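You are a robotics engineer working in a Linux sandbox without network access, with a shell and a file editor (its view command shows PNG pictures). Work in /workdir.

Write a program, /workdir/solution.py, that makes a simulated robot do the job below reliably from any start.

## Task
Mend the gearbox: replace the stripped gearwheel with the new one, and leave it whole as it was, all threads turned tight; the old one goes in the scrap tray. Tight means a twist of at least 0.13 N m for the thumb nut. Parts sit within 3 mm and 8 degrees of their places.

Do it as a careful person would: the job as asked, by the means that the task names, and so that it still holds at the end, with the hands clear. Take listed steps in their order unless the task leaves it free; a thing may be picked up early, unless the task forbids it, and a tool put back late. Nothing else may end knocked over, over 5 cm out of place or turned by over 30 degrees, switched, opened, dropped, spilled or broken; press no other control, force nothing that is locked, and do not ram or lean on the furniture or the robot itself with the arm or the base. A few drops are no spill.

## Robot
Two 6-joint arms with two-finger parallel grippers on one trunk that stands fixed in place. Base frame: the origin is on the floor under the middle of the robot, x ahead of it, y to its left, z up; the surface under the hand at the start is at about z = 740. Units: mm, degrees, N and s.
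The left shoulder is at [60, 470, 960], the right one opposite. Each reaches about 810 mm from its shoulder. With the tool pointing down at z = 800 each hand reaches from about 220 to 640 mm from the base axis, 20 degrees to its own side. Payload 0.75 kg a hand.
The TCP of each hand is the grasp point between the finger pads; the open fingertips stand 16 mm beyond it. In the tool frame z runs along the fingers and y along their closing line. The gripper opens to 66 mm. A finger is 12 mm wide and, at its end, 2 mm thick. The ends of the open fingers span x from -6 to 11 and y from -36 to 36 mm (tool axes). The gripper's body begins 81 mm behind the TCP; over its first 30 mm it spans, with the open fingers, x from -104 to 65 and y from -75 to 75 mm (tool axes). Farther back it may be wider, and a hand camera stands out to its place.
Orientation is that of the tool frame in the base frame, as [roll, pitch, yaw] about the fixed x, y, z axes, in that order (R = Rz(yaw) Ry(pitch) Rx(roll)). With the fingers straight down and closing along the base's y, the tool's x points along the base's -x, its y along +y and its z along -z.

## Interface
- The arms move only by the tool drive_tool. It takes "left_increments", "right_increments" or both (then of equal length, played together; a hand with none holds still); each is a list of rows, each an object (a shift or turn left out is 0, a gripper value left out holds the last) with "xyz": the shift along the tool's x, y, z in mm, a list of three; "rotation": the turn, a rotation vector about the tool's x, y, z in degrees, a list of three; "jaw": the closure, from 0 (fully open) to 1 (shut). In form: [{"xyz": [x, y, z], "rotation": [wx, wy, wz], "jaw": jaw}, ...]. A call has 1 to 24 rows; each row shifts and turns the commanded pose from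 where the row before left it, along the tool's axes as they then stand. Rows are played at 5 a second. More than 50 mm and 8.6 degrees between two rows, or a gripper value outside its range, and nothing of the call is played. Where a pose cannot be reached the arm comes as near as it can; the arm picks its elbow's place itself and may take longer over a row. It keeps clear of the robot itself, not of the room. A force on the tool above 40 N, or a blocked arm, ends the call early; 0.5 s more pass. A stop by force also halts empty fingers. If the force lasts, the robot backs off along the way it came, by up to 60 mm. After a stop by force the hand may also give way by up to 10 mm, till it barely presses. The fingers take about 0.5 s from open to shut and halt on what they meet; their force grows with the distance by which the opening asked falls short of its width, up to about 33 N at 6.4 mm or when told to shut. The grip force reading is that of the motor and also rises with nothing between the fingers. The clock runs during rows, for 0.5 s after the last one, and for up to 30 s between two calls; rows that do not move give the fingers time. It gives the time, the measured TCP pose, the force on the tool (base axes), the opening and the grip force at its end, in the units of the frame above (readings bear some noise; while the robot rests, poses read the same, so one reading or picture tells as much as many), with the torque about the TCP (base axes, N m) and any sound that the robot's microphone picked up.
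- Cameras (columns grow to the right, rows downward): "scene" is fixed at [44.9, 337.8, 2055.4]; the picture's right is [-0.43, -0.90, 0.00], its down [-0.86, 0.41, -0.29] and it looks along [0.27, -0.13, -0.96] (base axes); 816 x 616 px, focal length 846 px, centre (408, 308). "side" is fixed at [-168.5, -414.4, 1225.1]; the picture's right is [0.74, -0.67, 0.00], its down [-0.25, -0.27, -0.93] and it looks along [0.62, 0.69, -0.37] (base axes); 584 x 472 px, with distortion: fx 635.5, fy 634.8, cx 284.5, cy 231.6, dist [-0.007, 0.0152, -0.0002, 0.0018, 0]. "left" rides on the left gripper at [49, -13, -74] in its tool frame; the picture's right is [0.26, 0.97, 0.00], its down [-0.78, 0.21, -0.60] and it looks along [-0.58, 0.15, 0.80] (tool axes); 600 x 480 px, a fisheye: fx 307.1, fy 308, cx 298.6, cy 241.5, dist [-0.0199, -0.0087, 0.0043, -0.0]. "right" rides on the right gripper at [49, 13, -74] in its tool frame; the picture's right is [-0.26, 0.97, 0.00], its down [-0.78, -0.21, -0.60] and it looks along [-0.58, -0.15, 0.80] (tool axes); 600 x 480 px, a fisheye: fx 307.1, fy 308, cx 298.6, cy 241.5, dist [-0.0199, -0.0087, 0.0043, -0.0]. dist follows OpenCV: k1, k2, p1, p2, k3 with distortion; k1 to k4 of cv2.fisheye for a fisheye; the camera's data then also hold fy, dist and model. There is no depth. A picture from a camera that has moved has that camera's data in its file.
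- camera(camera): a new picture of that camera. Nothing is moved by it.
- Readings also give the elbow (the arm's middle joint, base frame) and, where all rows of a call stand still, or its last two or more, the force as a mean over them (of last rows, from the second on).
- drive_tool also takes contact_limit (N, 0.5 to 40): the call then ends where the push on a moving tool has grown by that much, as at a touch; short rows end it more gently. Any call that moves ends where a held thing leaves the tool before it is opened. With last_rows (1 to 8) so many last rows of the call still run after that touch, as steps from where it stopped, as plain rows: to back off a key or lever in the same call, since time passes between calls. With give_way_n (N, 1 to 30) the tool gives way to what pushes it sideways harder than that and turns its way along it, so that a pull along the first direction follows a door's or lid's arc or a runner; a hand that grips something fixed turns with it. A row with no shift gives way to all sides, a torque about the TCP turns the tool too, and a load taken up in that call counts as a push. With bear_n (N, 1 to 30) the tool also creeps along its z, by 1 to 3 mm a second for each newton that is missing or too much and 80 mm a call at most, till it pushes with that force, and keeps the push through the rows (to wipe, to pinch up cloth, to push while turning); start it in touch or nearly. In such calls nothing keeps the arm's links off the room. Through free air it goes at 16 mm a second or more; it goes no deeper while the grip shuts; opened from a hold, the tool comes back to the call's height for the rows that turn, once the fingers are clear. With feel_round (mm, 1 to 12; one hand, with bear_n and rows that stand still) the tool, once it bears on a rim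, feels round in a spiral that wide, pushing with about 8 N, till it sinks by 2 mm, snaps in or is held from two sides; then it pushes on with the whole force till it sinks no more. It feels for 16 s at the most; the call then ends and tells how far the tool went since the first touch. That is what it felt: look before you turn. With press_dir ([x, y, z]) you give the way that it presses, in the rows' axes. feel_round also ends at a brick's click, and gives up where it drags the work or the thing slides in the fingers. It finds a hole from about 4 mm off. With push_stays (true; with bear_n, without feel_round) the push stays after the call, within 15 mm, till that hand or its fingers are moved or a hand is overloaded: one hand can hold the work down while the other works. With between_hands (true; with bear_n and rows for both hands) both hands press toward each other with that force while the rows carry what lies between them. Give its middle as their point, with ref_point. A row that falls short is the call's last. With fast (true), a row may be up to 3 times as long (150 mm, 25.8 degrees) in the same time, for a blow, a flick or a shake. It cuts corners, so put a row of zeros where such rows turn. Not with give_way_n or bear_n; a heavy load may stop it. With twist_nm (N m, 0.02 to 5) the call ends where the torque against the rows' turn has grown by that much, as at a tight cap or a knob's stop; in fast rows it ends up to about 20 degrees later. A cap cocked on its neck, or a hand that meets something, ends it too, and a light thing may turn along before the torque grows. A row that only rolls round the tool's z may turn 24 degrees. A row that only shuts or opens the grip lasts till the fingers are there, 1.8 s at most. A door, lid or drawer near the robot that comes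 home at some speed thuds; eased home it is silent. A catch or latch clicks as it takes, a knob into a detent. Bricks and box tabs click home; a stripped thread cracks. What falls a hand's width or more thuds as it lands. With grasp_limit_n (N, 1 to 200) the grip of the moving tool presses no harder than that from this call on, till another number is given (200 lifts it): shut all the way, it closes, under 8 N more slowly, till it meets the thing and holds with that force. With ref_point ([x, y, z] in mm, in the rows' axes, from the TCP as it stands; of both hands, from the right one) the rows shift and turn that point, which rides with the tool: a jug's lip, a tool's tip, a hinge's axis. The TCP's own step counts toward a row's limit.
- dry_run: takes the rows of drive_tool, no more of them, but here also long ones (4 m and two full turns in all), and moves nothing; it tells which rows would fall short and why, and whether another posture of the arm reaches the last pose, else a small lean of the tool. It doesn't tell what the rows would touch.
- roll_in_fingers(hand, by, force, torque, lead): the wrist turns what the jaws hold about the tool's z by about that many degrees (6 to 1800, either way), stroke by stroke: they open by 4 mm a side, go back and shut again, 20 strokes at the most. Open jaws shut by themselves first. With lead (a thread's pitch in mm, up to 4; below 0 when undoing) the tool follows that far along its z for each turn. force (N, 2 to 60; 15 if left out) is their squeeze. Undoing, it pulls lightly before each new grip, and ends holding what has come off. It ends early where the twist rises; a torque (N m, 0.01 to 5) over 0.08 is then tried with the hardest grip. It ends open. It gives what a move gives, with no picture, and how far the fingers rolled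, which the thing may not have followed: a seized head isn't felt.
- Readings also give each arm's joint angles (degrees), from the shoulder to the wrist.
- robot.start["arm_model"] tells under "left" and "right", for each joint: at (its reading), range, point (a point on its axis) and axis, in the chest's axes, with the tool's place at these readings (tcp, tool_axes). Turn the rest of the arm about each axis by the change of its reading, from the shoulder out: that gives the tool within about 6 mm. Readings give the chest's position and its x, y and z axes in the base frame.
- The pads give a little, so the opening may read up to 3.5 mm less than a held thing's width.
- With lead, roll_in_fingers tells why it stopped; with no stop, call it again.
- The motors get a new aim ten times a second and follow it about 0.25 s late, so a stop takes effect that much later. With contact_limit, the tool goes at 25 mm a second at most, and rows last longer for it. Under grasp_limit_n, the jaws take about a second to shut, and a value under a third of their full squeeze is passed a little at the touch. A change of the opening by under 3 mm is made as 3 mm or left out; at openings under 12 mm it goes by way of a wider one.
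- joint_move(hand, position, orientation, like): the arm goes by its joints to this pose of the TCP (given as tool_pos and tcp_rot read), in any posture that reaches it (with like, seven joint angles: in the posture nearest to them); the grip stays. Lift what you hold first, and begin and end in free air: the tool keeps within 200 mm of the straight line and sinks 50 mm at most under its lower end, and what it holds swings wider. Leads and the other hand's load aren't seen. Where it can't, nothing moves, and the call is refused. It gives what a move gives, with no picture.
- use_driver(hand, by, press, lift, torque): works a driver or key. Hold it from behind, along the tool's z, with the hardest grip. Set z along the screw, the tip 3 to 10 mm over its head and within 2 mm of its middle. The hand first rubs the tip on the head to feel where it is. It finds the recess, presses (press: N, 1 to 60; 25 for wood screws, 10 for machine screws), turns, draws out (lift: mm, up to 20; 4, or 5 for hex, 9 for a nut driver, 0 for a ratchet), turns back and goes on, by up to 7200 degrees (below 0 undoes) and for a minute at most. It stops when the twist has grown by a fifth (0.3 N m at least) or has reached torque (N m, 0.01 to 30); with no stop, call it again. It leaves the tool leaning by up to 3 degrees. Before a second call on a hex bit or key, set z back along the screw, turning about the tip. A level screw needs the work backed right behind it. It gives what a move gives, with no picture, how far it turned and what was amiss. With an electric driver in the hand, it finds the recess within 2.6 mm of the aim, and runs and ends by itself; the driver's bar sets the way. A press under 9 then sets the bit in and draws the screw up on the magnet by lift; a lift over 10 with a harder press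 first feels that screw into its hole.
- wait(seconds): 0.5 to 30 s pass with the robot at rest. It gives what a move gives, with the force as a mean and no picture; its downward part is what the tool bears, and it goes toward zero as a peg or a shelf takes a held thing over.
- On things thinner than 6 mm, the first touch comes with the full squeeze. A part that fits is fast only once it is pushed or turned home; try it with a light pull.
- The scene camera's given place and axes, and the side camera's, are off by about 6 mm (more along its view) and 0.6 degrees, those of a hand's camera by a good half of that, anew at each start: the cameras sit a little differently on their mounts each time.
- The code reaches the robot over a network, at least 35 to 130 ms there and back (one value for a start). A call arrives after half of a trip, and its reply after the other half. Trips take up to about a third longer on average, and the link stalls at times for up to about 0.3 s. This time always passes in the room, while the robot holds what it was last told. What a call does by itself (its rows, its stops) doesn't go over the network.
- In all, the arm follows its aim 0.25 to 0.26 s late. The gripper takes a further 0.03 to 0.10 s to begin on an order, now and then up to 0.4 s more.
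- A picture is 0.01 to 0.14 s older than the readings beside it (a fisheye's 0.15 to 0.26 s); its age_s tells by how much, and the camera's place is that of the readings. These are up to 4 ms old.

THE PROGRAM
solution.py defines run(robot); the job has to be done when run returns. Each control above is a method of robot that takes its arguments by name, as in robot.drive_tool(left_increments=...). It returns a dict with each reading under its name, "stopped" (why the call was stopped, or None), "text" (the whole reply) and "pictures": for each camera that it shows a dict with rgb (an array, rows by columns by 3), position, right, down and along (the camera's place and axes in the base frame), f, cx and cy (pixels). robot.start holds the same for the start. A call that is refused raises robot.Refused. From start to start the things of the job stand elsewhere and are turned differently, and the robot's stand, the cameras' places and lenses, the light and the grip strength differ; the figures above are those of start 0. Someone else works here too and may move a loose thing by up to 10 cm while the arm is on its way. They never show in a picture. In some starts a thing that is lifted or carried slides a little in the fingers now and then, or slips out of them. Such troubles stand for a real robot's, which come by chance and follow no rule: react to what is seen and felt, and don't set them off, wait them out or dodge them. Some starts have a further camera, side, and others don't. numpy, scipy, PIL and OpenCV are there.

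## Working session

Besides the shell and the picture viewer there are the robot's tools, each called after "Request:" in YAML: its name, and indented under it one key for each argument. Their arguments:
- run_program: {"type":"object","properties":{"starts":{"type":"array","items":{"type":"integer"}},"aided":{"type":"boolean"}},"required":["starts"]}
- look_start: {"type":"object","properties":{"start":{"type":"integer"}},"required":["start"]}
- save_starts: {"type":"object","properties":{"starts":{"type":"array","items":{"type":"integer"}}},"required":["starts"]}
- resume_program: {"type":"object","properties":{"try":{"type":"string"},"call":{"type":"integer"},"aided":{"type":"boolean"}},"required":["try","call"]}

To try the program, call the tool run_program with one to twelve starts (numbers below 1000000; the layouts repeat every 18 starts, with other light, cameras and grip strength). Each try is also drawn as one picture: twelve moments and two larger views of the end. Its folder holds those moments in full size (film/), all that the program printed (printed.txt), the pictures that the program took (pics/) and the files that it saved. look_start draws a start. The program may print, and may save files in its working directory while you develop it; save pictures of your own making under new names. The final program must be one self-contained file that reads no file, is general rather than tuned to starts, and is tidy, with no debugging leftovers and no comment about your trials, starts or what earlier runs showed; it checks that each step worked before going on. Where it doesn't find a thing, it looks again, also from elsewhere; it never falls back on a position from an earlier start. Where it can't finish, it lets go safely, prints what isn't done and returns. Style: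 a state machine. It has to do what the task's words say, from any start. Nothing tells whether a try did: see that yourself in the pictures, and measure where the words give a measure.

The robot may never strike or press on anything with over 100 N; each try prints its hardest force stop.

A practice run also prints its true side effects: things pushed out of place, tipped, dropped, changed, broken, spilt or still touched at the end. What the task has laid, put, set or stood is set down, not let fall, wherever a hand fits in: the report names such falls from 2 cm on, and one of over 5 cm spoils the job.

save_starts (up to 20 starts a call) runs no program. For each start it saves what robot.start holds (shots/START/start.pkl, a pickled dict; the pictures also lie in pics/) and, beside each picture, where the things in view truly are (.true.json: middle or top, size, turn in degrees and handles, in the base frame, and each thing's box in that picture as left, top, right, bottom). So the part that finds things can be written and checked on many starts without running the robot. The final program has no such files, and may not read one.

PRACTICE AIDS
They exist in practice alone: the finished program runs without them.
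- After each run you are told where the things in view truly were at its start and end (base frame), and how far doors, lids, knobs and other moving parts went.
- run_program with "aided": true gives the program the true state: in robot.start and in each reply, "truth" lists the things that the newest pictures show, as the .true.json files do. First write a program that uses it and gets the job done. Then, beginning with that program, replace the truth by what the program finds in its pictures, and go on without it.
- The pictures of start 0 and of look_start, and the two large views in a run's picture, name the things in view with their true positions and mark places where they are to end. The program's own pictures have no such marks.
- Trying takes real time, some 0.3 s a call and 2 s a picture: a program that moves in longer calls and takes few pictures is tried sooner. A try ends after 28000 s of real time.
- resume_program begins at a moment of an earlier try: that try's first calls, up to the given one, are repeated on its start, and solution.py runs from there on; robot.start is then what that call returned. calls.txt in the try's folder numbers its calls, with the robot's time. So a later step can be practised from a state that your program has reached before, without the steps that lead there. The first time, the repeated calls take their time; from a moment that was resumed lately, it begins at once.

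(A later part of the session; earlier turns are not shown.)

```bash
cd /workdir/dev; cat p7_job.py
```

```text
from p6_hand import *
from collections import Counter
from contextlib import suppress
from enum import Enum, auto
# ------------------------------------------------------------------ the cell: what is where, and handling it

TRAVEL_HEIGHT = BOARD_TOP + 150
SIDE_LIMIT = 505.0  # the hands go no farther to the side than about their own shoulders
FRONT_LIMIT = 560.0
BODY_LIMIT = 252.0  # at the height of the table, the robot keeps its grippers ahead of this x
TURNING_LINE = 400.0  # at this y a hand has room to lean both ways
EASY_REACH, LEANING_REACH = 548.0, 635.0
# How far a thing may lie from where it is expected: x, y, z in mm and the turns about them in degrees.
FIRST_SIGHT = (10, 10, 8, 4, 4, 5)
SEEN_BEFORE = (3, 3, 2, 1, 1, 2)
LYING = (5, 5, 4, 1.2, 1.2, 5)
SLANTING = (5, 5, 5, 6, 6, 5)
IN_FINGERS = (3, 0.7, 3, 2, 2.5, 2)
GOOD_FIT = 0.55
HARDEST_GRIP = 200
OUT_OF_REACH = 600  # the cost of a grasp that is not even tried
TRAY_SOLIDS = [Solid(0, 0, 0, 22, (50, 50))]
TRAY_FLOOR = 4.0


@dataclass(eq=False)
class Part:
    """A part of the gearbox. It is mounted, in a hand, or lies loose at `pose`."""
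    name: str
    shape: list
    underside: list
    boss: object
    look: Look
    width: float
    pinch_height: float
    squeeze: float
    x: float = 0.0
    seat: float = 0.0
    guide_top: float = 0.0
    mounted: bool = True
    rise: float = 0.0
    turns_left: float = 0.0
    pose: object = None
    in_hand: object = None
    parking: object = None
    put_away: bool = False
    fallen: bool = False

    @property
    def solids(self):
        return self.shape + self.underside if self.fallen else self.shape

    @property
    def thread(self):
        return THREAD_LENGTH if self.look is NUT_LOOK else 0.0

    def slipped_on(self):
        """Notes that it has been slid onto its pins, as far as it goes without turning."""
        self.mounted, self.rise, self.turns_left = True, self.thread, self.thread / THREAD_PITCH

    @property
    def round(self):
        return np.isscalar(self.look.half)

    @property
    def in_place(self):
        return self.mounted and self.rise < self.thread + 3

    @property
    def capsized(self):
        """Whether it is held so aslant that the hand needs room to lean, if it is to right it."""
        return self.in_hand is not None and lean_of(self.in_hand) > 35

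    @property
    def radius(self):
        return float(np.max(self.look.half))

    def grip_point(self, place):
        """Where the pads are to take it: a little below the middle of its rim, whichever way up it lies."""
        middle = (self.shape[0].z0 + self.shape[0].z1) / 2
        return apply(place, (0, 0, middle)) - (0, 0, middle - self.pinch_height)


def nut(name, x):
    return Part(name, nut_solids(), NUT_UNDERSIDE, NUT_COLLAR, NUT_LOOK, 25.5, 7.0, 15, x, NUT_SEAT, STUD_TOP)


def gear(name, look, mounted):
    shape = gear_solids()
    return Part(name, shape, GEAR_UNDERSIDE, shape[1], look, 48.5, 4.5, 25, PIN_X, GEAR_SEAT, PIN_TOP, mounted)


class Cell:
    """The robot's knowledge of the workplace, and its ways of looking at things and moving them."""

    def __init__(self, robot):
        self.robot = robot
        self.left, self.right = Arm(robot, "left"), Arm(robot, "right")
        self.nuts = [nut("left thumb nut", -STUD_X), nut("right thumb nut", STUD_X)]
        self.bar = Part("bearing bar", bar_solids(), BAR_UNDERSIDE, None, BAR_LOOK, 21.3, 4.5, 30, 0.0, BAR_SEAT, STUD_TOP)
        self.old_gear = gear("stripped gearwheel", OLD_GEAR_LOOK, True)
        self.new_gear = gear("new gearwheel", NEW_GEAR_LOOK, False)
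        self.parts = self.nuts + [self.bar, self.old_gear, self.new_gear]
        self.table = FreeSpace((400, self.left.shoulder[1] - 30))
        self.board = self.box = self.tray = None
        self.errand = None  # an arm, and the part that it is to fetch for the other one

    def other(self, arm):
        return self.right if arm is self.left else self.left

    # ---- what stands where

    def gearbox(self, without=None):
        on = [part for part in self.parts if part.mounted and part is not without]
        return gearbox_solids(self.old_gear in on or self.new_gear in on, self.bar in on,
                              {part.x: part.rise for part in self.nuts if part in on})

    def seat_of(self, part):
        return self.box @ shift(part.x, 0, part.seat)

    def place_of(self, part):
        return raised(self.seat_of(part), part.rise) if part.mounted else part.pose

    def loose(self):
        return [part for part in self.parts if not part.mounted and part.in_hand is None and part.pose is not None]

    def too_far(self, arm, part):
        """Whether a loose part lies so far from an arm that the other one had better fetch it."""
        return arm.reach(part.pose[:3, 3]) > max(LEANING_REACH - 15, self.other(arm).reach(part.pose[:3, 3]) + 20)

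    def awkwardness(self, arm, pose, opening, part, tray=True):
        """A cost for a pose at which the hand takes or leaves a part: stretch, lean, twist and crowding."""
        points = apply(pose, hand_points(opening))
        tall = [(self.gearbox(without=part), self.box)] + [(TRAY_SOLIDS, self.tray)] * tray
        low = [(other.solids[:1], other.pose) for other in self.loose() if other is not part]
        across = self.board[:3, 1] * np.sign(self.board[0, 1])
        beyond_board = ((points - self.board[:3, 3]) @ across).max() - BOARD_LOOK.half[1]
        bearing, reach = arm.bearing(pose[:3, 3]), arm.reach(pose[:3, 3])
        twisted = abs(wrap(yaw_of(pose) - bearing))
        outward, sideways, _ = np.degrees(np.arcsin(np.clip(rot_z(-bearing) @ pose[:3, 2], -1, 1)))
        strain = 1.5 * max(0.0, arm.span(pose) - EASY_SPAN) + 30 * max(0.0, outward - np.clip((reach - 260) / 6, 5, 31)) \
            + 0.6 * lean_of(pose) + 0.03 * twisted + 400 * (twisted + 1.2 * abs(sideways) > 165)
        crowding = (30 if lean_of(pose) > 32 else 3) * max(0.0, 10 - clearance(points, tall)) \
            + 3 * max(0.0, 10 - clearance(points, low)) + 0.3 * max(0.0, beyond_board - 25)
        trespass = max(0.0, np.abs(points[:, 1]).max() - max(SIDE_LIMIT + 110, abs(pose[1, 3]) + 12)) \
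            + 5 * max(0.0, BODY_LIMIT - apply(pose, (0, 0, -80))[0])
        return strain + crowding + 20 * trespass

    def yaws_for(self, arm, part, place):
        if not part.round:
            return heading(place[:3, 0]) + np.array([0, 180])
        if 20 < tilt_of(place) < 160:
            return heading(place[:3, 2]) + np.array([0, 180])
        return arm.bearing(place[:3, 3]) + np.arange(-150, 151, 15)

    def choose_grasp(self, arm, part, place):
        """The cost, yaw and lean of the best grasp of a part at a place."""
        point, stances = part.grip_point(place), FLAT if part is self.old_gear or self.errand else ON_TABLE
        in_the_open = self.floor_at(point) == TABLE_TOP and arm.reach(point) < 520
        choices = []
        for lean in LEANS + STEEP_LEANS * bool(in_the_open):
            if choices and min(choices)[0] < 0.6 * abs(lean):
                break
            for yaw in self.yaws_for(arm, part, place):
                pose = grasp_pose(point, yaw, lean)
                slope = np.degrees(abs(pose[:3, 1] @ place[:3, 2]))
                cost = self.awkwardness(arm, pose, part.width + 16, part) + 4 * max(0.0, slope - 2) \
                    + min(ways_down(inv(pose) @ place, stances))[0]
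                if not part.round and not part.mounted:
                    cost += self.awkwardness(arm, self.seat_of(part) @ inv(place) @ pose, part.width + 10, part)
                choices.append((cost, yaw, lean))
        return min(choices)

    def choose_parking(self, part):
        """A free place on the table for a part. The small parts leave room for the bar."""
        grid, room = self.table.grid, self.table.radii() - part.radius
        taken = [(other, other.pose[:3, 3]) for other in self.loose()]
        if self.bar not in self.loose() and self.bar.parking is not None and not part.capsized:
            taken.append((self.bar, self.bar.parking))
        for other, point in taken:
            if other is not part:
                room = np.minimum(room, np.linalg.norm((grid - point)[..., :2], axis=2) - other.radius - part.radius)
        distance = np.linalg.norm((grid - self.box[:3, 3])[..., :2], axis=2)
        reach = np.linalg.norm((grid - self.left.shoulder)[..., :2], axis=2)
        merit = np.minimum(room, 32) - 0.03 * np.abs(distance - 260) - 0.1 * np.abs(reach - np.clip(reach, 280, 480))
        if part.capsized:
            merit += 0.2 * np.minimum(room, 80) - 0.3 * np.abs(grid[..., 1] - TURNING_LINE) - 0.1 * np.abs(reach - 370)
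        allowed = (grid[..., 0] > BODY_LIMIT + 15) & (grid[..., 1] < SIDE_LIMIT)
        best = np.unravel_index(np.where(allowed, merit, -np.inf).argmax(), merit.shape)
        note("parking", part.name, grid[best], room[best])
        part.parking = grid[best]
        return room[best]

    def meeting_place(self, part):
        """The free place on the board that both arms reach best."""
        def cost(point):
            room = min(clearance(point[None], bodies) - part.radius, point[0] - BODY_LIMIT)
            return max(self.left.reach(point), self.right.reach(point)) + 3 * max(0.0, 35 - room) + 1000 * (room < 8)

        bodies = [(self.gearbox(), self.box), (TRAY_SOLIDS, self.tray)] + [(o.solids, o.pose) for o in self.loose()]
        xs, ys = (np.linspace(-half, half, 21) for half in np.array(BOARD_LOOK.half) - part.radius - 15)
        return min(apply(self.board, [(x, y, 0) for x in xs for y in ys]), key=cost)

    def survey_table(self, arm):
        self.travel(arm, frame(pointing_down(0), (350, arm.shoulder[1] - 20, 1040)))
        picture = arm.picture()
        self.table.update(picture, self.load_of(arm))
        snap("parking", picture, arm, bare=self.table.bare.copy(), grid=self.table.grid)

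    # ---- moving

    def travel(self, arm, goal, opening=None):
        """Goes to a pose by way of a height at which the hand and its load clear everything."""
        def overhead(pose):
            x, y, z = pose[:3, 3]
            return frame(pose[:3, :3], (x, np.clip(y, -SIDE_LIMIT, SIDE_LIMIT), max(z, TRAVEL_HEIGHT)))

        if norm(gap(arm.pose, goal)[:2]) > 40 or norm(gap(arm.pose, goal)[3:]) > 30:
            if norm(gap(arm.pose, overhead(arm.pose))) > 12:
                arm.move(overhead(arm.pose))
            if norm(gap(goal, overhead(goal))) > 12:
                arm.move(overhead(goal), opening=opening)
        arm.move(goal, opening=opening)

    def rest(self, arm):
        home = frame(pointing_down(0), (290, arm.shoulder[1], 990))
        if norm(gap(arm.pose, home)[:3]) > 30:
            self.travel(arm, home)

    def make_way(self, arm):
        self.rest(self.other(arm))

    # ---- looking

    def scene_pictures(self):
        for camera in ("scene", "side"):
            if camera in self.robot.start["pictures"]:
                yield Picture(self.robot.camera(camera=camera)["pictures"][camera])

    def pictures_around(self, arm, point, distance):
        """Pictures of a place from above it and then from all around."""
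        for x, y in ((0, 0), (0, 100), (0, -100), (-90, 0), (80, 0)):
            aim = np.clip(np.asarray(point) + (x, y, 0), (0, -SIDE_LIMIT, 0), (FRONT_LIMIT, SIDE_LIMIT, np.inf))
            self.travel(arm, view_pose(arm, aim, distance), opening=None if arm.load else FULL_OPENING)
            yield arm.picture()

    def load_of(self, arm):
        return [(arm.load.solids, arm.pose @ arm.load.in_hand)] if arm.load else []

    def accept_gearbox(self, arm, seen):
        """The gearbox stands level on the board, so what it seems to lack of that is the arm's own error."""
        before = arm.pose
        arm.correct(levelled(seen, BOARD_TOP) @ inv(seen) @ before)
        old = self.box  # dev
        self.box = levelled(arm.pose @ inv(before) @ seen, BOARD_TOP)
        note("      fix", gap(before, arm.pose)[2:5], "box", gap(old, self.box)[[0, 1, 5]], "tool", apply(inv(self.box), arm.pose[:3, 3]))

    def fix(self, arm):
        """Takes a close look at the gearbox, and returns the picture."""
        picture, solids, others = arm.picture(), self.gearbox(), self.load_of(arm)
        seen, score = locate(picture, solids, self.box, SEEN_BEFORE, others, 10)
        if score < GOOD_FIT + 0.15:
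            note("   weak", score)
            wider = locate(picture, solids, self.box, FIRST_SIGHT, others, 50, (-4, 0, 4), (-4, 0, 4))
            if wider[1] > score + 0.05:
                seen, score = wider
        snap("fix", picture, arm, G=self.box, M=seen, S=solids, others=others)
        note("   score", score)
        if score < GOOD_FIT:
            raise Trouble("the gearbox is not where it was")
        self.accept_gearbox(arm, seen)
        picture.pose = arm.pose @ arm.mount
        return picture

    def learn_roll(self, arm):
        """Measures the offset of the wrist's roll: with it wrong, the gearbox seems to shift as the hand passes over."""
        centre, views = apply(self.box, (0, 0, 60)), []
        for side in (-60, 60):
            self.travel(arm, view_pose(arm, centre + rot_z(arm.bearing(centre)) @ (0, side, 0), 130))
            self.fix(arm)
            views.append((arm.joints, inv(arm.pose) @ self.box))
        tools = [arm.forward(joints + arm.offsets)[0] for joints, _ in views]
        boxes = [levelled(tool @ seen) for tool, (_, seen) in zip(tools, views)]
        way = gap(*tools)[:2]
        seen_way = gap(*[box @ inv(seen) for box, (_, seen) in zip(boxes, views)])[:2] - gap(*boxes)[:2]
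        error = wrap(heading(seen_way) - heading(way))
        note("   roll", error, norm(seen_way) - norm(way), gap(*boxes))
        if abs(error) > 14 or abs(norm(seen_way) - norm(way)) > 5 or abs(gap(*boxes)[5]) > 1.5:
            raise Trouble("the gearbox has moved between two looks")
        arm.offsets[5] += error * arm.clockwise
        arm.roll_known, self.box = True, levelled(arm.pose @ views[1][1], BOARD_TOP)

    def gearbox_guesses(self, picture):
        """Ever more poses at which to search: the last one, those of the blue bar, then all around."""
        yield [self.box]
        if self.bar.mounted:
            for _, pose in find_shapes(picture, GEARBOX_LOOK, self.box[:3, 3], 150, BOARD_TOP, 0.6)[:2]:
                yield [turned_like(pose, self.box)]
        yield [shift(x, y) @ self.box @ frame(rot_z(yaw))
               for x in range(-100, 101, 50) for y in range(-100, 101, 50) for yaw in range(-40, 41, 8)]

    def find_gearbox(self, arm, doubtful=None):
        """Finds the gearbox from above, and returns the picture. A `doubtful` part may or may not be on its pins."""
        self.make_way(arm)
        solids = self.gearbox()
        for picture in self.pictures_around(arm, apply(self.box, (doubtful.x if doubtful else 0, 0, 60)), 130):
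            others = self.load_of(arm)
< truncated lines 308-424 >
...lean)
                               for yaw in arm.bearing(point) + np.arange(-120, 121, 30) for lean in LEANS[::2])
            self.travel(arm, view(yaw, lean), FULL_OPENING)
            before, seen = part.pose, self.spot(arm.picture(), part, point, 40)
            if seen is not None:
                part.pose = seen
                if abs(wrap(tilt_of(inv(before) @ seen), 360 if part.round else 180)) < 15:
                    part.fallen = tilt_of(seen) > 10
                    part.pose = levelled(seen) if part.round and not part.fallen else seen
                    return True
        note("   STUDY failed", point)
        return False

    def look_closer(self, arm, part):
        if part.mounted:
            self.fix(arm)
            return
        picture = arm.picture()
        seen, score = locate(picture, part.solids, part.pose, SLANTING if part.fallen else LYING, (),
                             45 if part.fallen else 20, (0,), (-3, 0, 3))
        snap("closer", picture, arm, G=part.pose, M=seen, S=part.solids)
        note("   closer", score, gap(part.pose, seen))
        if score < GOOD_FIT - 0.1:
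            raise Trouble(f"the {part.name} is not where it was")
        part.pose = seen

    def check_hold(self, arm, picture=None):
        """Sees how the load sits in the fingers. Tells whether it is held square and deep enough to be fitted."""
        part = arm.load
        if arm.opening < part.width - 5:
            raise Trouble(f"the {part.name} has slipped out")
        picture, guess = picture or arm.picture(), arm.pose @ part.in_hand
        seen, score = locate(picture, part.solids, guess, IN_FINGERS, (), 14, (0,), (-4, 0, 4))
        snap("held", picture, arm, G=guess, M=seen, S=part.solids)
        note("   held", score, "chg", gap(part.in_hand, inv(arm.pose) @ seen), "at", (inv(arm.pose) @ seen)[:3, 3], arm.opening)
        if score < GOOD_FIT - 0.1:
            return False
        part.in_hand = inv(arm.pose) @ seen
        off = apply(part.in_hand, (0, 0, part.pinch_height)) - PINCH
        return lean_of(part.in_hand) < 12 and abs(off[0]) < 7 and -3 < off[2] < 6

    def height_on_gearbox(self, picture, part, spread=3.0):
        """How far above its seat a part is seen, and how well it is seen."""
        body = [(self.gearbox(without=part), self.box)]
        seat = self.seat_of(part)
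        seen, score = best_fit(refine(picture, part.solids, raised(seat, part.rise + dz), raised(seat, part.rise),
                                      (0.3, 0.3, spread, 0.5, 0.5, 0.3), body, (4, 3, 2, 2))
                               for dz in spread * np.arange(-1, 1.1, 0.5))
        note("   height", part.name, seen[2, 3] - seat[2, 3], score)
        return seen[2, 3] - seat[2, 3], score

    # ---- taking and leaving

    def close_on(self, arm, part, yaw, lean, squeeze):
        """Comes down on a part in steps, each with a fresh look, and shuts the fingers on it."""
        def grasp():
            place = self.place_of(part)
            along = yaw if part.round else yaw + wrap(heading(place[:3, 0]) - yaw, 180)
            return grasp_pose(part.grip_point(place), along, lean)

        for height in (55, 18):
            self.travel(arm, raised(grasp(), height), opening=min(FULL_OPENING, part.width + 18))
            self.look_closer(arm, part)
        arm.move(grasp(), step=8)
        arm.settle(grasp(), loose=1.5)
        note("   grasp", part.name, yaw, lean, gap(grasp(), arm.pose))
        arm.shut(squeeze)
        if abs(arm.opening - part.width) > 4:
            raise Trouble(f"the fingers have missed the {part.name}")

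    def lift(self, arm, part):
        """Draws a gripped part straight up, off its pins if it is on any, and sees that it alone has come along."""
        start, from_pins = arm.pose, part.mounted
        height = 12 + from_pins * (part.guide_top - part.seat - part.rise)
        part.pose = self.place_of(part)
        arm.load, part.in_hand, part.mounted, part.put_away = part, inv(start) @ part.pose, False, False
        part.in_hand[1, 3] -= apply(part.in_hand, (0, 0, part.pinch_height))[1]  # the fingers centre what they shut on
        arm.move(raised(start, height), step=4, learn=False)
        picture = arm.picture()
        if from_pins:
            body, score = best_fit(locate(picture, self.gearbox(), guess, SEEN_BEFORE, self.load_of(arm), 10)
                                   for guess in (self.box, arm.pose @ inv(start) @ self.box))
            risen = gap(self.box @ shift(part.x), body @ shift(part.x))[2]
            note("   LIFTED", part.name, gap(start, arm.pose)[2], score, risen)
            if gap(start, arm.pose)[2] - risen * (score > GOOD_FIT) < 0.35 * height:
                arm.move(start, step=4, learn=False)
                part.mounted = True
                self.let_go(arm, part)
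                raise Trouble(f"the {part.name} sticks to the gearbox")
        self.check_hold(arm, picture)
        arm.move(raised(start, height + 15))

    def pick_up(self, arm, part):
        if arm.load is part:
            return
        if part.mounted:
            self.find_gearbox(arm)
        elif not self.find_part(arm, part) or self.too_far(arm, part):
            self.errand = self.other(arm), part
            raise Trouble(f"the {arm.side} arm does not find the {part.name} within its reach")
        elif not part.round and abs(part.pose[2, 1]) > 0.6:
            self.tip_over(arm, part)
            raise Trouble(f"the {part.name} stood on a narrow side")
        self.take(arm, part)

    def tip_over(self, arm, part):
        """Takes the bar by the edge that points up, tilts it past its balance and draws the fingers out."""
        def tipped(pose, angle):
            R = turn(angle * part.pose[:3, 0])
            return raised(frame(R, foot - R @ foot) @ pose, 6)

        def cost(yaw, lean, angle):
            pose = grasp_pose(edge.grip_point(part.pose), yaw, lean)
            return self.awkwardness(arm, pose, 28, part) + self.awkwardness(arm, tipped(pose, angle), 24, part)

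        edge = replace(part, width=10.0, pinch_height=8.0)
        foot = part.grip_point(part.pose) - (0, 0, part.width / 2)
        yaw, lean, angle = min(itertools.product(self.yaws_for(arm, part, part.pose), LEANS, (-38, 38)),
                               key=lambda choice: cost(*choice))
        note("   TIP", yaw, lean, angle, cost(yaw, lean, angle), foot)
        self.close_on(arm, edge, yaw, lean, part.squeeze)
        end = tipped(arm.pose, angle)
        arm.move(end, step=4, learn=False)
        arm.open(24)
        arm.move(end @ shift(z=-35), step=8)

    def take(self, arm, part):
        cost, yaw, lean = self.choose_grasp(arm, part, self.place_of(part))
        note("   grasp cost", cost)
        if cost > OUT_OF_REACH:
            raise Trouble(f"the hand cannot get at the {part.name}")
        self.close_on(arm, part, yaw, lean, part.squeeze)
        self.lift(arm, part)

    def let_go(self, arm, part, spare=12):
        start = arm.pose
        arm.load = part.in_hand = None
        arm.relax()
        arm.open(part.width + spare)
        arm.move(raised(start, 35), step=12)

    def set_down(self, arm, part, point, stances):
        """Lowers the load till it stands at a point, in the best stance that the hand can give it, and lets go."""
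        def pose_for(yaw, tilt):
            tool = carried_level(part.in_hand, point, yaw)
            R = turn(-tilt * tool[:3, 1]) @ (tool @ part.in_hand)[:3, :3]
            return standing(part.shape + part.underside, R, point) @ inv(part.in_hand)

        outside = norm((point - self.tray[:3, 3])[:2]) > 30
        spare = 12 if outside else 8
        # A part is stood on its edge from the side, since only from there can the hand lean far enough both ways.
        choices = [(cost, arm.bearing(point) + twisted, tilt) for cost, tilt in ways_down(part.in_hand, stances)
                   for twisted in range(-90, 91, 15) if abs(tilt) != 90 or abs(twisted) > 70]
        _, yaw, tilt = min((cost + self.awkwardness(arm, pose_for(yaw, tilt), part.width + spare, part, outside), yaw, tilt)
                           for cost, yaw, tilt in choices)
        self.travel(arm, raised(pose_for(yaw, tilt), 35))
        self.check_hold(arm)
        goal = pose_for(yaw, tilt)
        arm.move(raised(goal, 9), step=10)
        arm.settle(moved(goal, np.r_[8 * arm.drift(point), 0, 0, 0]), loose=4, tries=2)
        arm.dip(5 - gap(arm.pose, goal)[2])
        note("   set down", part.name, yaw, tilt, _, gap(goal, arm.pose))
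        if gap(goal, arm.pose)[2] > 5:
            self.table.bar(point)
            raise Trouble(f"the {part.name} has not come down to the surface")
        part.pose, part.fallen = arm.pose @ part.in_hand, part.fallen or abs(tilt) > 45
        if abs(tilt) <= 45:
            part.pose = levelled(part.pose, point[2])
        self.let_go(arm, part, spare)

    def free_place(self, arm, part):
        """A place on the table for the load, after a look from beside it to see that it is still free."""
        self.choose_parking(part)
        for _ in range(3):
            planned = part.parking
            self.travel(arm, frame(pointing_down(0), (planned[0], planned[1] - 60 - part.radius, TRAVEL_HEIGHT)))
            picture = arm.picture()
            self.table.update(picture, self.load_of(arm))
            snap("parking", picture, arm, bare=self.table.bare.copy(), grid=self.table.grid)
            if self.choose_parking(part) < 8:
                self.survey_table(arm)
                self.choose_parking(part)
            elif norm(part.parking - planned) < 40:
                break
        if self.choose_parking(part) < 2:
            raise Trouble(f"there is no free place for the {part.name}")
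        return part.parking

    def park(self, arm, part):
        """Puts a part on the table, upright. One that has fallen on its back is turned over a quarter at a time."""
        for _ in range(4):
            self.pick_up(arm, part)
            point, capsized = self.free_place(arm, part), part.capsized
            self.set_down(arm, part, point, ON_TABLE)
            if not capsized:
                return
            if 45 < tilt_of(part.pose) < 135:
                self.take(arm, part)
                self.set_down(arm, part, point, ON_TABLE)
        raise Trouble(f"the {part.name} cannot be turned upright")

    def slide_gearbox(self, target):
        """Takes the gearbox by its bar and shifts it with most of its weight borne, lest the board come along."""
        def bearing_weight(pose):
            return arm.posture(raised(pose @ hold, 8 * (arm.reach(pose[:3, 3]) / 470) ** 2))

        arm, bar = self.left, self.bar
        self.find_gearbox(arm)
        farther = max(self.box, target, key=lambda pose: arm.reach(pose[:3, 3]))
        here, self.box = self.box, farther
        _, yaw, lean = self.choose_grasp(arm, bar, self.place_of(bar))
        self.box = here
        self.close_on(arm, bar, yaw + heading(here[:3, 0]) - heading(farther[:3, 0]), lean, HARDEST_GRIP)
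        hold = inv(self.box) @ arm.pose
        try:
            start = bearing_weight(self.box)
            arm.go(start, step=3, learn=False)
            note("   slid", gap(self.box @ hold, arm.pose))
            arm.go(bearing_weight(target), step=6, learn=False, start=start)
            note("   slid", gap(target @ hold, arm.pose))
            arm.move(raised(target @ hold, -1), step=3, learn=False)
        finally:
            self.box = levelled(arm.pose @ inv(hold), BOARD_TOP)
        self.let_go(arm, bar, 20)
        self.find_gearbox(arm)

    def mount(self, arm, part):
        """Finds the tips of the pins with the part in the hand, slides it down on them and lets go."""
        tip = apply(self.box, (part.x, 0, part.guide_top))
        seat = self.seat_of(part)
        choices = []
        for yaw in self.yaws_for(arm, part, seat):
            pose = carried_level(part.in_hand, seat[:3, 3], yaw)
            reversed_ends = not part.round and (pose @ part.in_hand)[:3, 0] @ seat[:3, 0] < 0
            choices.append((self.awkwardness(arm, pose, part.width + 10, part) + 40 * reversed_ends, yaw))
        yaw = min(choices)[1]

        def holding(height, aside=(0, 0, 0)):
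            point = apply(self.box, (part.x, 0, height)) + aside
            if part.round:
                return carried_level(part.in_hand, point, yaw)
            poses = [frame(self.box[:3, :3] @ rot_z(end), point) @ inv(part.in_hand) for end in (0, 180)]
            return min(poses, key=lambda pose: abs(wrap(yaw_of(pose) - yaw)))

        def above_tip():
            """The height of the part's highest hole over the tips."""
            holes = [(0, 0, 0)] if part.round else [(-STUD_X, 0, 0), (STUD_X, 0, 0)]
            P = apply(inv(self.box) @ arm.pose @ part.in_hand, holes)  # dev
            note("      holes", P.ravel())
            return apply(inv(self.box) @ arm.pose @ part.in_hand, holes)[:, 2].max() - part.guide_top

        beside = pointing_down(yaw) @ (0, 24, 0) * (not part.round)
        self.travel(arm, holding(STUD_TOP + 30, beside))
        self.check_hold(arm, self.fix(arm))
        for attempt in range(10):
            arm.move(holding(part.guide_top + 5, beside))
            if not self.check_hold(arm, self.fix(arm)):
                raise Trouble(f"the {part.name} sits askew in the fingers")
            search = rot_z(137.5 * attempt) @ (0.35 * np.sqrt(max(0, attempt - 2)), 0, 0)
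            drift = arm.drift(tip)
            arm.move(holding(part.guide_top, 4 * drift + search), step=10)
            arm.settle(holding(part.guide_top, 3.5 * drift + search), 0.7, 8, drift, 3 if part.round else 0.3)
            b = above_tip(), gap(holding(part.guide_top, 3.5 * drift + search), arm.pose)  # dev
            arm.dip(above_tip() + 5)
            self.check_hold(arm)
            note("PROBE", attempt, b, above_tip())
            if above_tip() < -2.4:
                break
            arm.move(holding(part.guide_top + 5), step=5, learn=False)
        else:
            raise Trouble(f"the {part.name} does not find its place")
        arm.move(holding(part.seat + part.thread - 2), step=3, learn=False)
        self.check_hold(arm)
        note("   seated", above_tip() + part.guide_top - part.seat - part.thread)
        if above_tip() + part.guide_top > part.seat + part.thread + 4:
            raise Trouble(f"the {part.name} sticks above its seat")
        part.pose = arm.pose @ part.in_hand
        part.slipped_on()
        self.let_go(arm, part, 10)
        self.look_on_pins(self.fix(arm), part)
        if not part.in_place:
            raise Trouble(f"the {part.name} does not sit in its place")

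    def look_on_pins(self, picture, part):
        part.slipped_on()
        height, score = self.height_on_gearbox(picture, part)
        part.mounted = score > GOOD_FIT - 0.15
        part.rise = part.rise if height < part.thread + 3 else height
```

```bash
cd /workdir/dev; cat mont.py; ls ../runs/056_start17/pics | sed -n 1,400p | tr '\n' ' '; ls ../runs/056_start17/film
```

```text
import sys,glob,os
from PIL import Image,ImageDraw
d=glob.glob('/workdir/runs/%s*'%sys.argv[1])[0];a,b=int(sys.argv[2]),int(sys.argv[3]);w=int(sys.argv[4]) if len(sys.argv)>4 else 300
fs=[f for f in sorted(glob.glob(d+'/pics/*.png')) if a<=int(os.path.basename(f)[:3])<=b]
n=1500//w;h=w*4//5;W=Image.new('RGB',(n*w,h*((len(fs)+n-1)//n)))
for i,f in enumerate(fs):
    im=Image.open(f).resize((w,h));ImageDraw.Draw(im).text((3,3),os.path.basename(f)[:-4],fill=(255,255,0));W.paste(im,(i%n*w,i//n*h))
W.save('/tmp/a.png');print(len(fs))
000_left.json 000_left.png 000_right.json 000_right.png 000_scene.json 000_scene.png 000_side.json 000_side.png 006_left.json 006_left.png 009_left.json 009_left.png 015_right.json 015_right.png 018_right.json 018_right.png 019_scene.json 019_scene.png 021_left.json 021_left.png 024_left.json 024_left.png 026_left.json 026_left.png 029_left.json 029_left.png 031_left.json 031_left.png 034_left.json 034_left.png 039_left.json 039_left.png 042_left.json 042_left.png 052_left.json 052_left.png 060_left.json 060_left.png 069_left.json 069_left.png 078_left.json 078_left.png 086_left.json 086_left.png 095_left.json 095_left.png 102_left.json 102_left.png 108_left.json 108_left.png 112_left.json 112_left.png 114_left.json 114_left.png 118_left.json 118_left.png 127_left.json 127_left.png 132_left.json 132_left.png 134_left.json 134_left.png 142_left.json 142_left.png 150_left.json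 150_left.png 157_left.json 157_left.png 164_left.json 164_left.png 172_left.json 172_left.png 180_left.json 180_left.png 187_left.json 187_left.png 192_left.json 192_left.png 196_left.json 196_left.png 199_left.json 199_left.png 209_left.json 209_left.png 211_left.json 211_left.png 213_left.json 213_left.png 218_left.json 218_left.png 229_scene.json 229_scene.png 231_left.json 231_left.png 234_left.json 234_left.png 239_left.json 239_left.png 241_left.json 241_left.png 246_left.json 246_left.png 250_left.json 250_left.png 254_left.json 254_left.png 262_left.json 262_left.png 264_left.json 264_left.png 266_left.json 266_left.png 271_left.json 271_left.png 282_scene.json 282_scene.png 284_left.json 284_left.png 287_left.json 287_left.png 292_left.json 292_left.png 294_left.json 294_left.png 300_scene.json 300_scene.png 309_left.json 309_left.png 313_left.json 313_left.png 315_left.json 315_left.png 317_left.json 317_left.png 321_left.json 321_left.png 325_left.json 325_left.png 328_left.json 328_left.png 336_scene.json 336_scene.png 338_left.json 338_left.png 340_left.json 340_left.png 342_left.json 342_left.png 346_left.json 346_left.png 356_scene.json 356_scene.png 358_left.json 358_left.png 361_left.json 361_left.png 365_left.json 365_left.png 367_left.json 367_left.png 370_scene.json 370_scene.png 377_left.json 377_left.png 379_left.json 379_left.png 381_left.json 381_left.png 384_scene.json 384_scene.png 391_left.json 391_left.png 393_left.json 393_left.png 395_left.json 395_left.png 398_scene.json 398_scene.png 405_left.json 405_left.png 407_left.json 407_left.png 409_left.json 409_left.png 412_scene.json 412_scene.png 419_left.json 419_left.png 421_left.json 421_left.png 423_left.json 423_left.png 426_scene.json 426_scene.png 433_left.json 433_left.png 435_left.json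 435_left.png 437_left.json 437_left.png 440_scene.json 440_scene.png 447_left.json 447_left.png 449_left.json 449_left.png 451_left.json 451_left.png 454_scene.json 454_scene.png 461_left.json 461_left.png 463_left.json 463_left.png 465_left.json 465_left.png 468_scene.json 468_scene.png 475_left.json 475_left.png 477_left.json 477_left.png 479_left.json 479_left.png 482_scene.json 482_scene.png 489_left.json 489_left.png 491_left.json 491_left.png 493_left.json 493_left.png 500_scene.json 500_scene.png 00_0s.png
01_38s.png
02_93s.png
03_134s.png
04_195s.png
05_308s.png
06_416s.png
07_563s.png
08_626s.png
09_678s.png
10_748s.png
11_791s.png
```

```bash
cd /workdir/dev; python mont.py 056_start17 365 384 500; sed -n 300,430p p7_job.py
```

```text
7
               for x in range(-100, 101, 50) for y in range(-100, 101, 50) for yaw in range(-40, 41, 8)]

    def find_gearbox(self, arm, doubtful=None):
        """Finds the gearbox from above, and returns the picture. A `doubtful` part may or may not be on its pins."""
        self.make_way(arm)
        solids = self.gearbox()
        for picture in self.pictures_around(arm, apply(self.box, (doubtful.x if doubtful else 0, 0, 60)), 130):
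            others = self.load_of(arm)
            if doubtful:
                others.append((doubtful.solids, raised(self.seat_of(doubtful), doubtful.thread)))
            for guesses in self.gearbox_guesses(picture):
                if len(guesses) > 1:
                    slid = sorted((slide(picture, solids, guess, 45, others) for guess in guesses), key=lambda s: -s[0])
                    guesses = [levelled(pose, BOARD_TOP) for _, pose in slid[:5]]
                seen, score = best_fit(locate(picture, solids, guess, FIRST_SIGHT, others, 50, (-4, 0, 4), (-8, 0, 8))
                                       for guess in guesses)
                snap("findbox", picture, arm, G=self.box, M=seen, S=solids, others=others)
                note("   find box", score)
                if score > GOOD_FIT + 0.1:
                    self.accept_gearbox(arm, seen)
                    if not arm.roll_known:
                        self.learn_roll(arm)
                        return self.find_gearbox(arm, doubtful)
                    picture.pose = arm.pose @ arm.mount
                    return picture
        raise Trouble("the gearbox cannot be found")

    def floor_at(self, point):
        on_board = (np.abs(apply(inv(self.board), point)[:2]) < BOARD_LOOK.half).all()
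        return BOARD_TOP if on_board else TABLE_TOP

    def is_twin(self, picture, part, pose):
        """Whether what a picture shows at this pose is the part's twin, whose place is known."""
        eye = picture.pose[:3, 3]
        sight = unit(part.grip_point(pose) - eye)
        return any(norm(np.cross(other.grip_point(self.place_of(other)) - eye, sight)) < 16 for other in self.parts
                   if other is not part and other.width == part.width and other.in_hand is None)

    def is_hidden(self, picture, point):
        """Whether the gearbox stands between the camera and a point."""
        eye, point = apply(inv(self.box), [picture.pose[:3, 3], point])
        return any(solid.hides(eye, point[None])[0] for solid in self.gearbox())

    def may_lie(self, picture, part, pose):
        """Whether a part could rest at this pose: within reach, on the gearbox or on the floor beside it."""
        middle = apply(pose, (0, 0, 7))
        on_gearbox = (np.abs(apply(inv(self.box), middle)[:2]) < (75, 33)).all()
        height = middle[2] - self.floor_at(middle) - PLATE_TOP * on_gearbox
        return -8 < height < part.radius + 12 + 45 * on_gearbox and not self.is_twin(picture, part, pose) \
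            and min(self.left.reach(middle), self.right.reach(middle)) < LEANING_REACH + 50 and middle[0] < FRONT_LIMIT + 50

    def spot(self, picture, part, centre, radius):
        """The pose of a loose part that a hand's picture shows within `radius` of a point, or None."""
        seen = (self.spot_fallen if part.fallen else self.spot_upright)(picture, part, centre, radius)
        return None if seen is None else turned_like(seen, part.pose)

    def spot_upright(self, picture, part, centre, radius):
        found = [pose for look in part.look.variants()
                 for _, pose in find_shapes(picture, look, centre, radius, self.floor_at(centre), 0.6)[:6]
                 if not self.is_hidden(picture, part.grip_point(pose))]
        for pose in sorted(found, key=lambda pose: norm(pose[:3, 3] - centre)):
            seen, score = locate(picture, part.solids, pose, (5, 5, 8, 1.2, 1.2, 5), (), 8, (0,), (-9, 0, 9))
            if score < GOOD_FIT + 0.2:
                slants = [seen @ frame(turn(rot_z(way) @ (12, 0, 0)), (0, 0, dz))
                          for way in range(0, 360, 60) for dz in (0, 5)]
                slanted = best_fit(refine(picture, part.solids, start, start, SLANTING) for start in slants)
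                note("   slanted", score, slanted[1], tilt_of(slanted[0]))
                if slanted[1] > score + 0.1:
                    seen, score = slanted
            snap("spot", picture, None, G=pose, M=seen, S=part.solids)
            note("   spot", part.name, score, gap(part.pose, seen))
            if score > GOOD_FIT + 0.08 and not self.is_twin(picture, part, seen):
                return seen
        return None

    def spot_fallen(self, picture, part, centre, radius):
        places, floors = [], self.floor_at(centre) + np.array((0, PLATE_TOP, BAR_SEAT))
        for pose in fallen_places(picture, part.look, centre, radius, floors):
            u = picture.project(pose[:3, 3])
            if self.may_lie(picture, part, pose) and all(norm(u - picture.project(other[:3, 3])) > 15 for other in places):
                places.append(pose)
        fits = [fit for place in places[:4] for fit in any_way_up(picture, part.solids, part.boss, place)]
        if not part.round:
            fits += [fit for place in places[:4] for fit in on_narrow_side(picture, part.solids, place, floors[0])]
        fits = [(pose, merit) for pose, merit in fits
                if norm((pose[:3, 3] - centre)[:2]) < radius + 20 and self.may_lie(picture, part, pose)
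                and any(stands_out(picture, look, part.shape[0], pose) > 0.7 for look in part.look.variants())]
        note("   fallen", part.name, [(round(s, 2), M[:3, 3].round(), round(tilt_of(M))) for M, s in sorted(fits, key=lambda f: -f[1])[:3]])
        seen, merit = best_fit(fits + [(part.pose, 0.0)])
        snap("fallen", picture, None, G=frame(p=centre), M=seen, S=part.solids, name=part.name, T=TRUTH(), radius=radius, box=self.box, board=self.board)
        return seen if merit > GOOD_FIT + (0.25 if part.round and 45 < tilt_of(seen) < 135 else 0.1) else None

    def notice_neighbours(self, picture, part):
        for other in self.loose():
            if other is not part and other is not self.old_gear and norm(gap(part.pose, other.pose)[:2]) < 250:
                seen = self.spot(picture, other, other.pose[:3, 3], 120)
                other.pose = other.pose if seen is None else seen

    def find_part(self, arm, part):
        """Looks for a loose part near its last place, then all over the arm's side and any way up. True if found."""
        self.make_way(arm)
        last = part.pose
        elsewhere = [np.array((400, share * arm.shoulder[1], TABLE_TOP)) for share in (1.1, 0.6, 0.1)]
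        for centre in [last[:3, 3]] + sorted(elsewhere, key=lambda point: norm(point - last[:3, 3])):
            for picture in self.pictures_around(arm, centre, 165):
                seen = self.spot(picture, part, centre, 220)
                if seen is not None:
                    part.pose = seen
                    self.notice_neighbours(picture, part)
                    if not part.fallen or self.too_far(arm, part) or self.study(arm, part):
                        return True
            part.fallen = True
        part.pose = last
        return False

    def study(self, arm, part):
        """Looks at a fallen part from close by, from one side after another. True once two looks agree on how it lies."""
        def view(yaw, lean):
            return raised(grasp_pose(point + 20 * pointing_down(yaw)[:, 0], yaw, lean), 60)

        point, tried = part.grip_point(part.pose), []
        for _ in range(4):
            tried.append(yaw_of(arm.pose))
            _, yaw, lean = min((self.awkwardness(arm, view(yaw, lean), FULL_OPENING, part)
                                + 40 * sum(abs(wrap(yaw - other)) < 45 for other in tried), yaw, lean)
                               for yaw in arm.bearing(point) + np.arange(-120, 121, 30) for lean in LEANS[::2])
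            self.travel(arm, view(yaw, lean), FULL_OPENING)
            before, seen = part.pose, self.spot(arm.picture(), part, point, 40)
            if seen is not None:
                part.pose = seen
                if abs(wrap(tilt_of(inv(before) @ seen), 360 if part.round else 180)) < 15:
```

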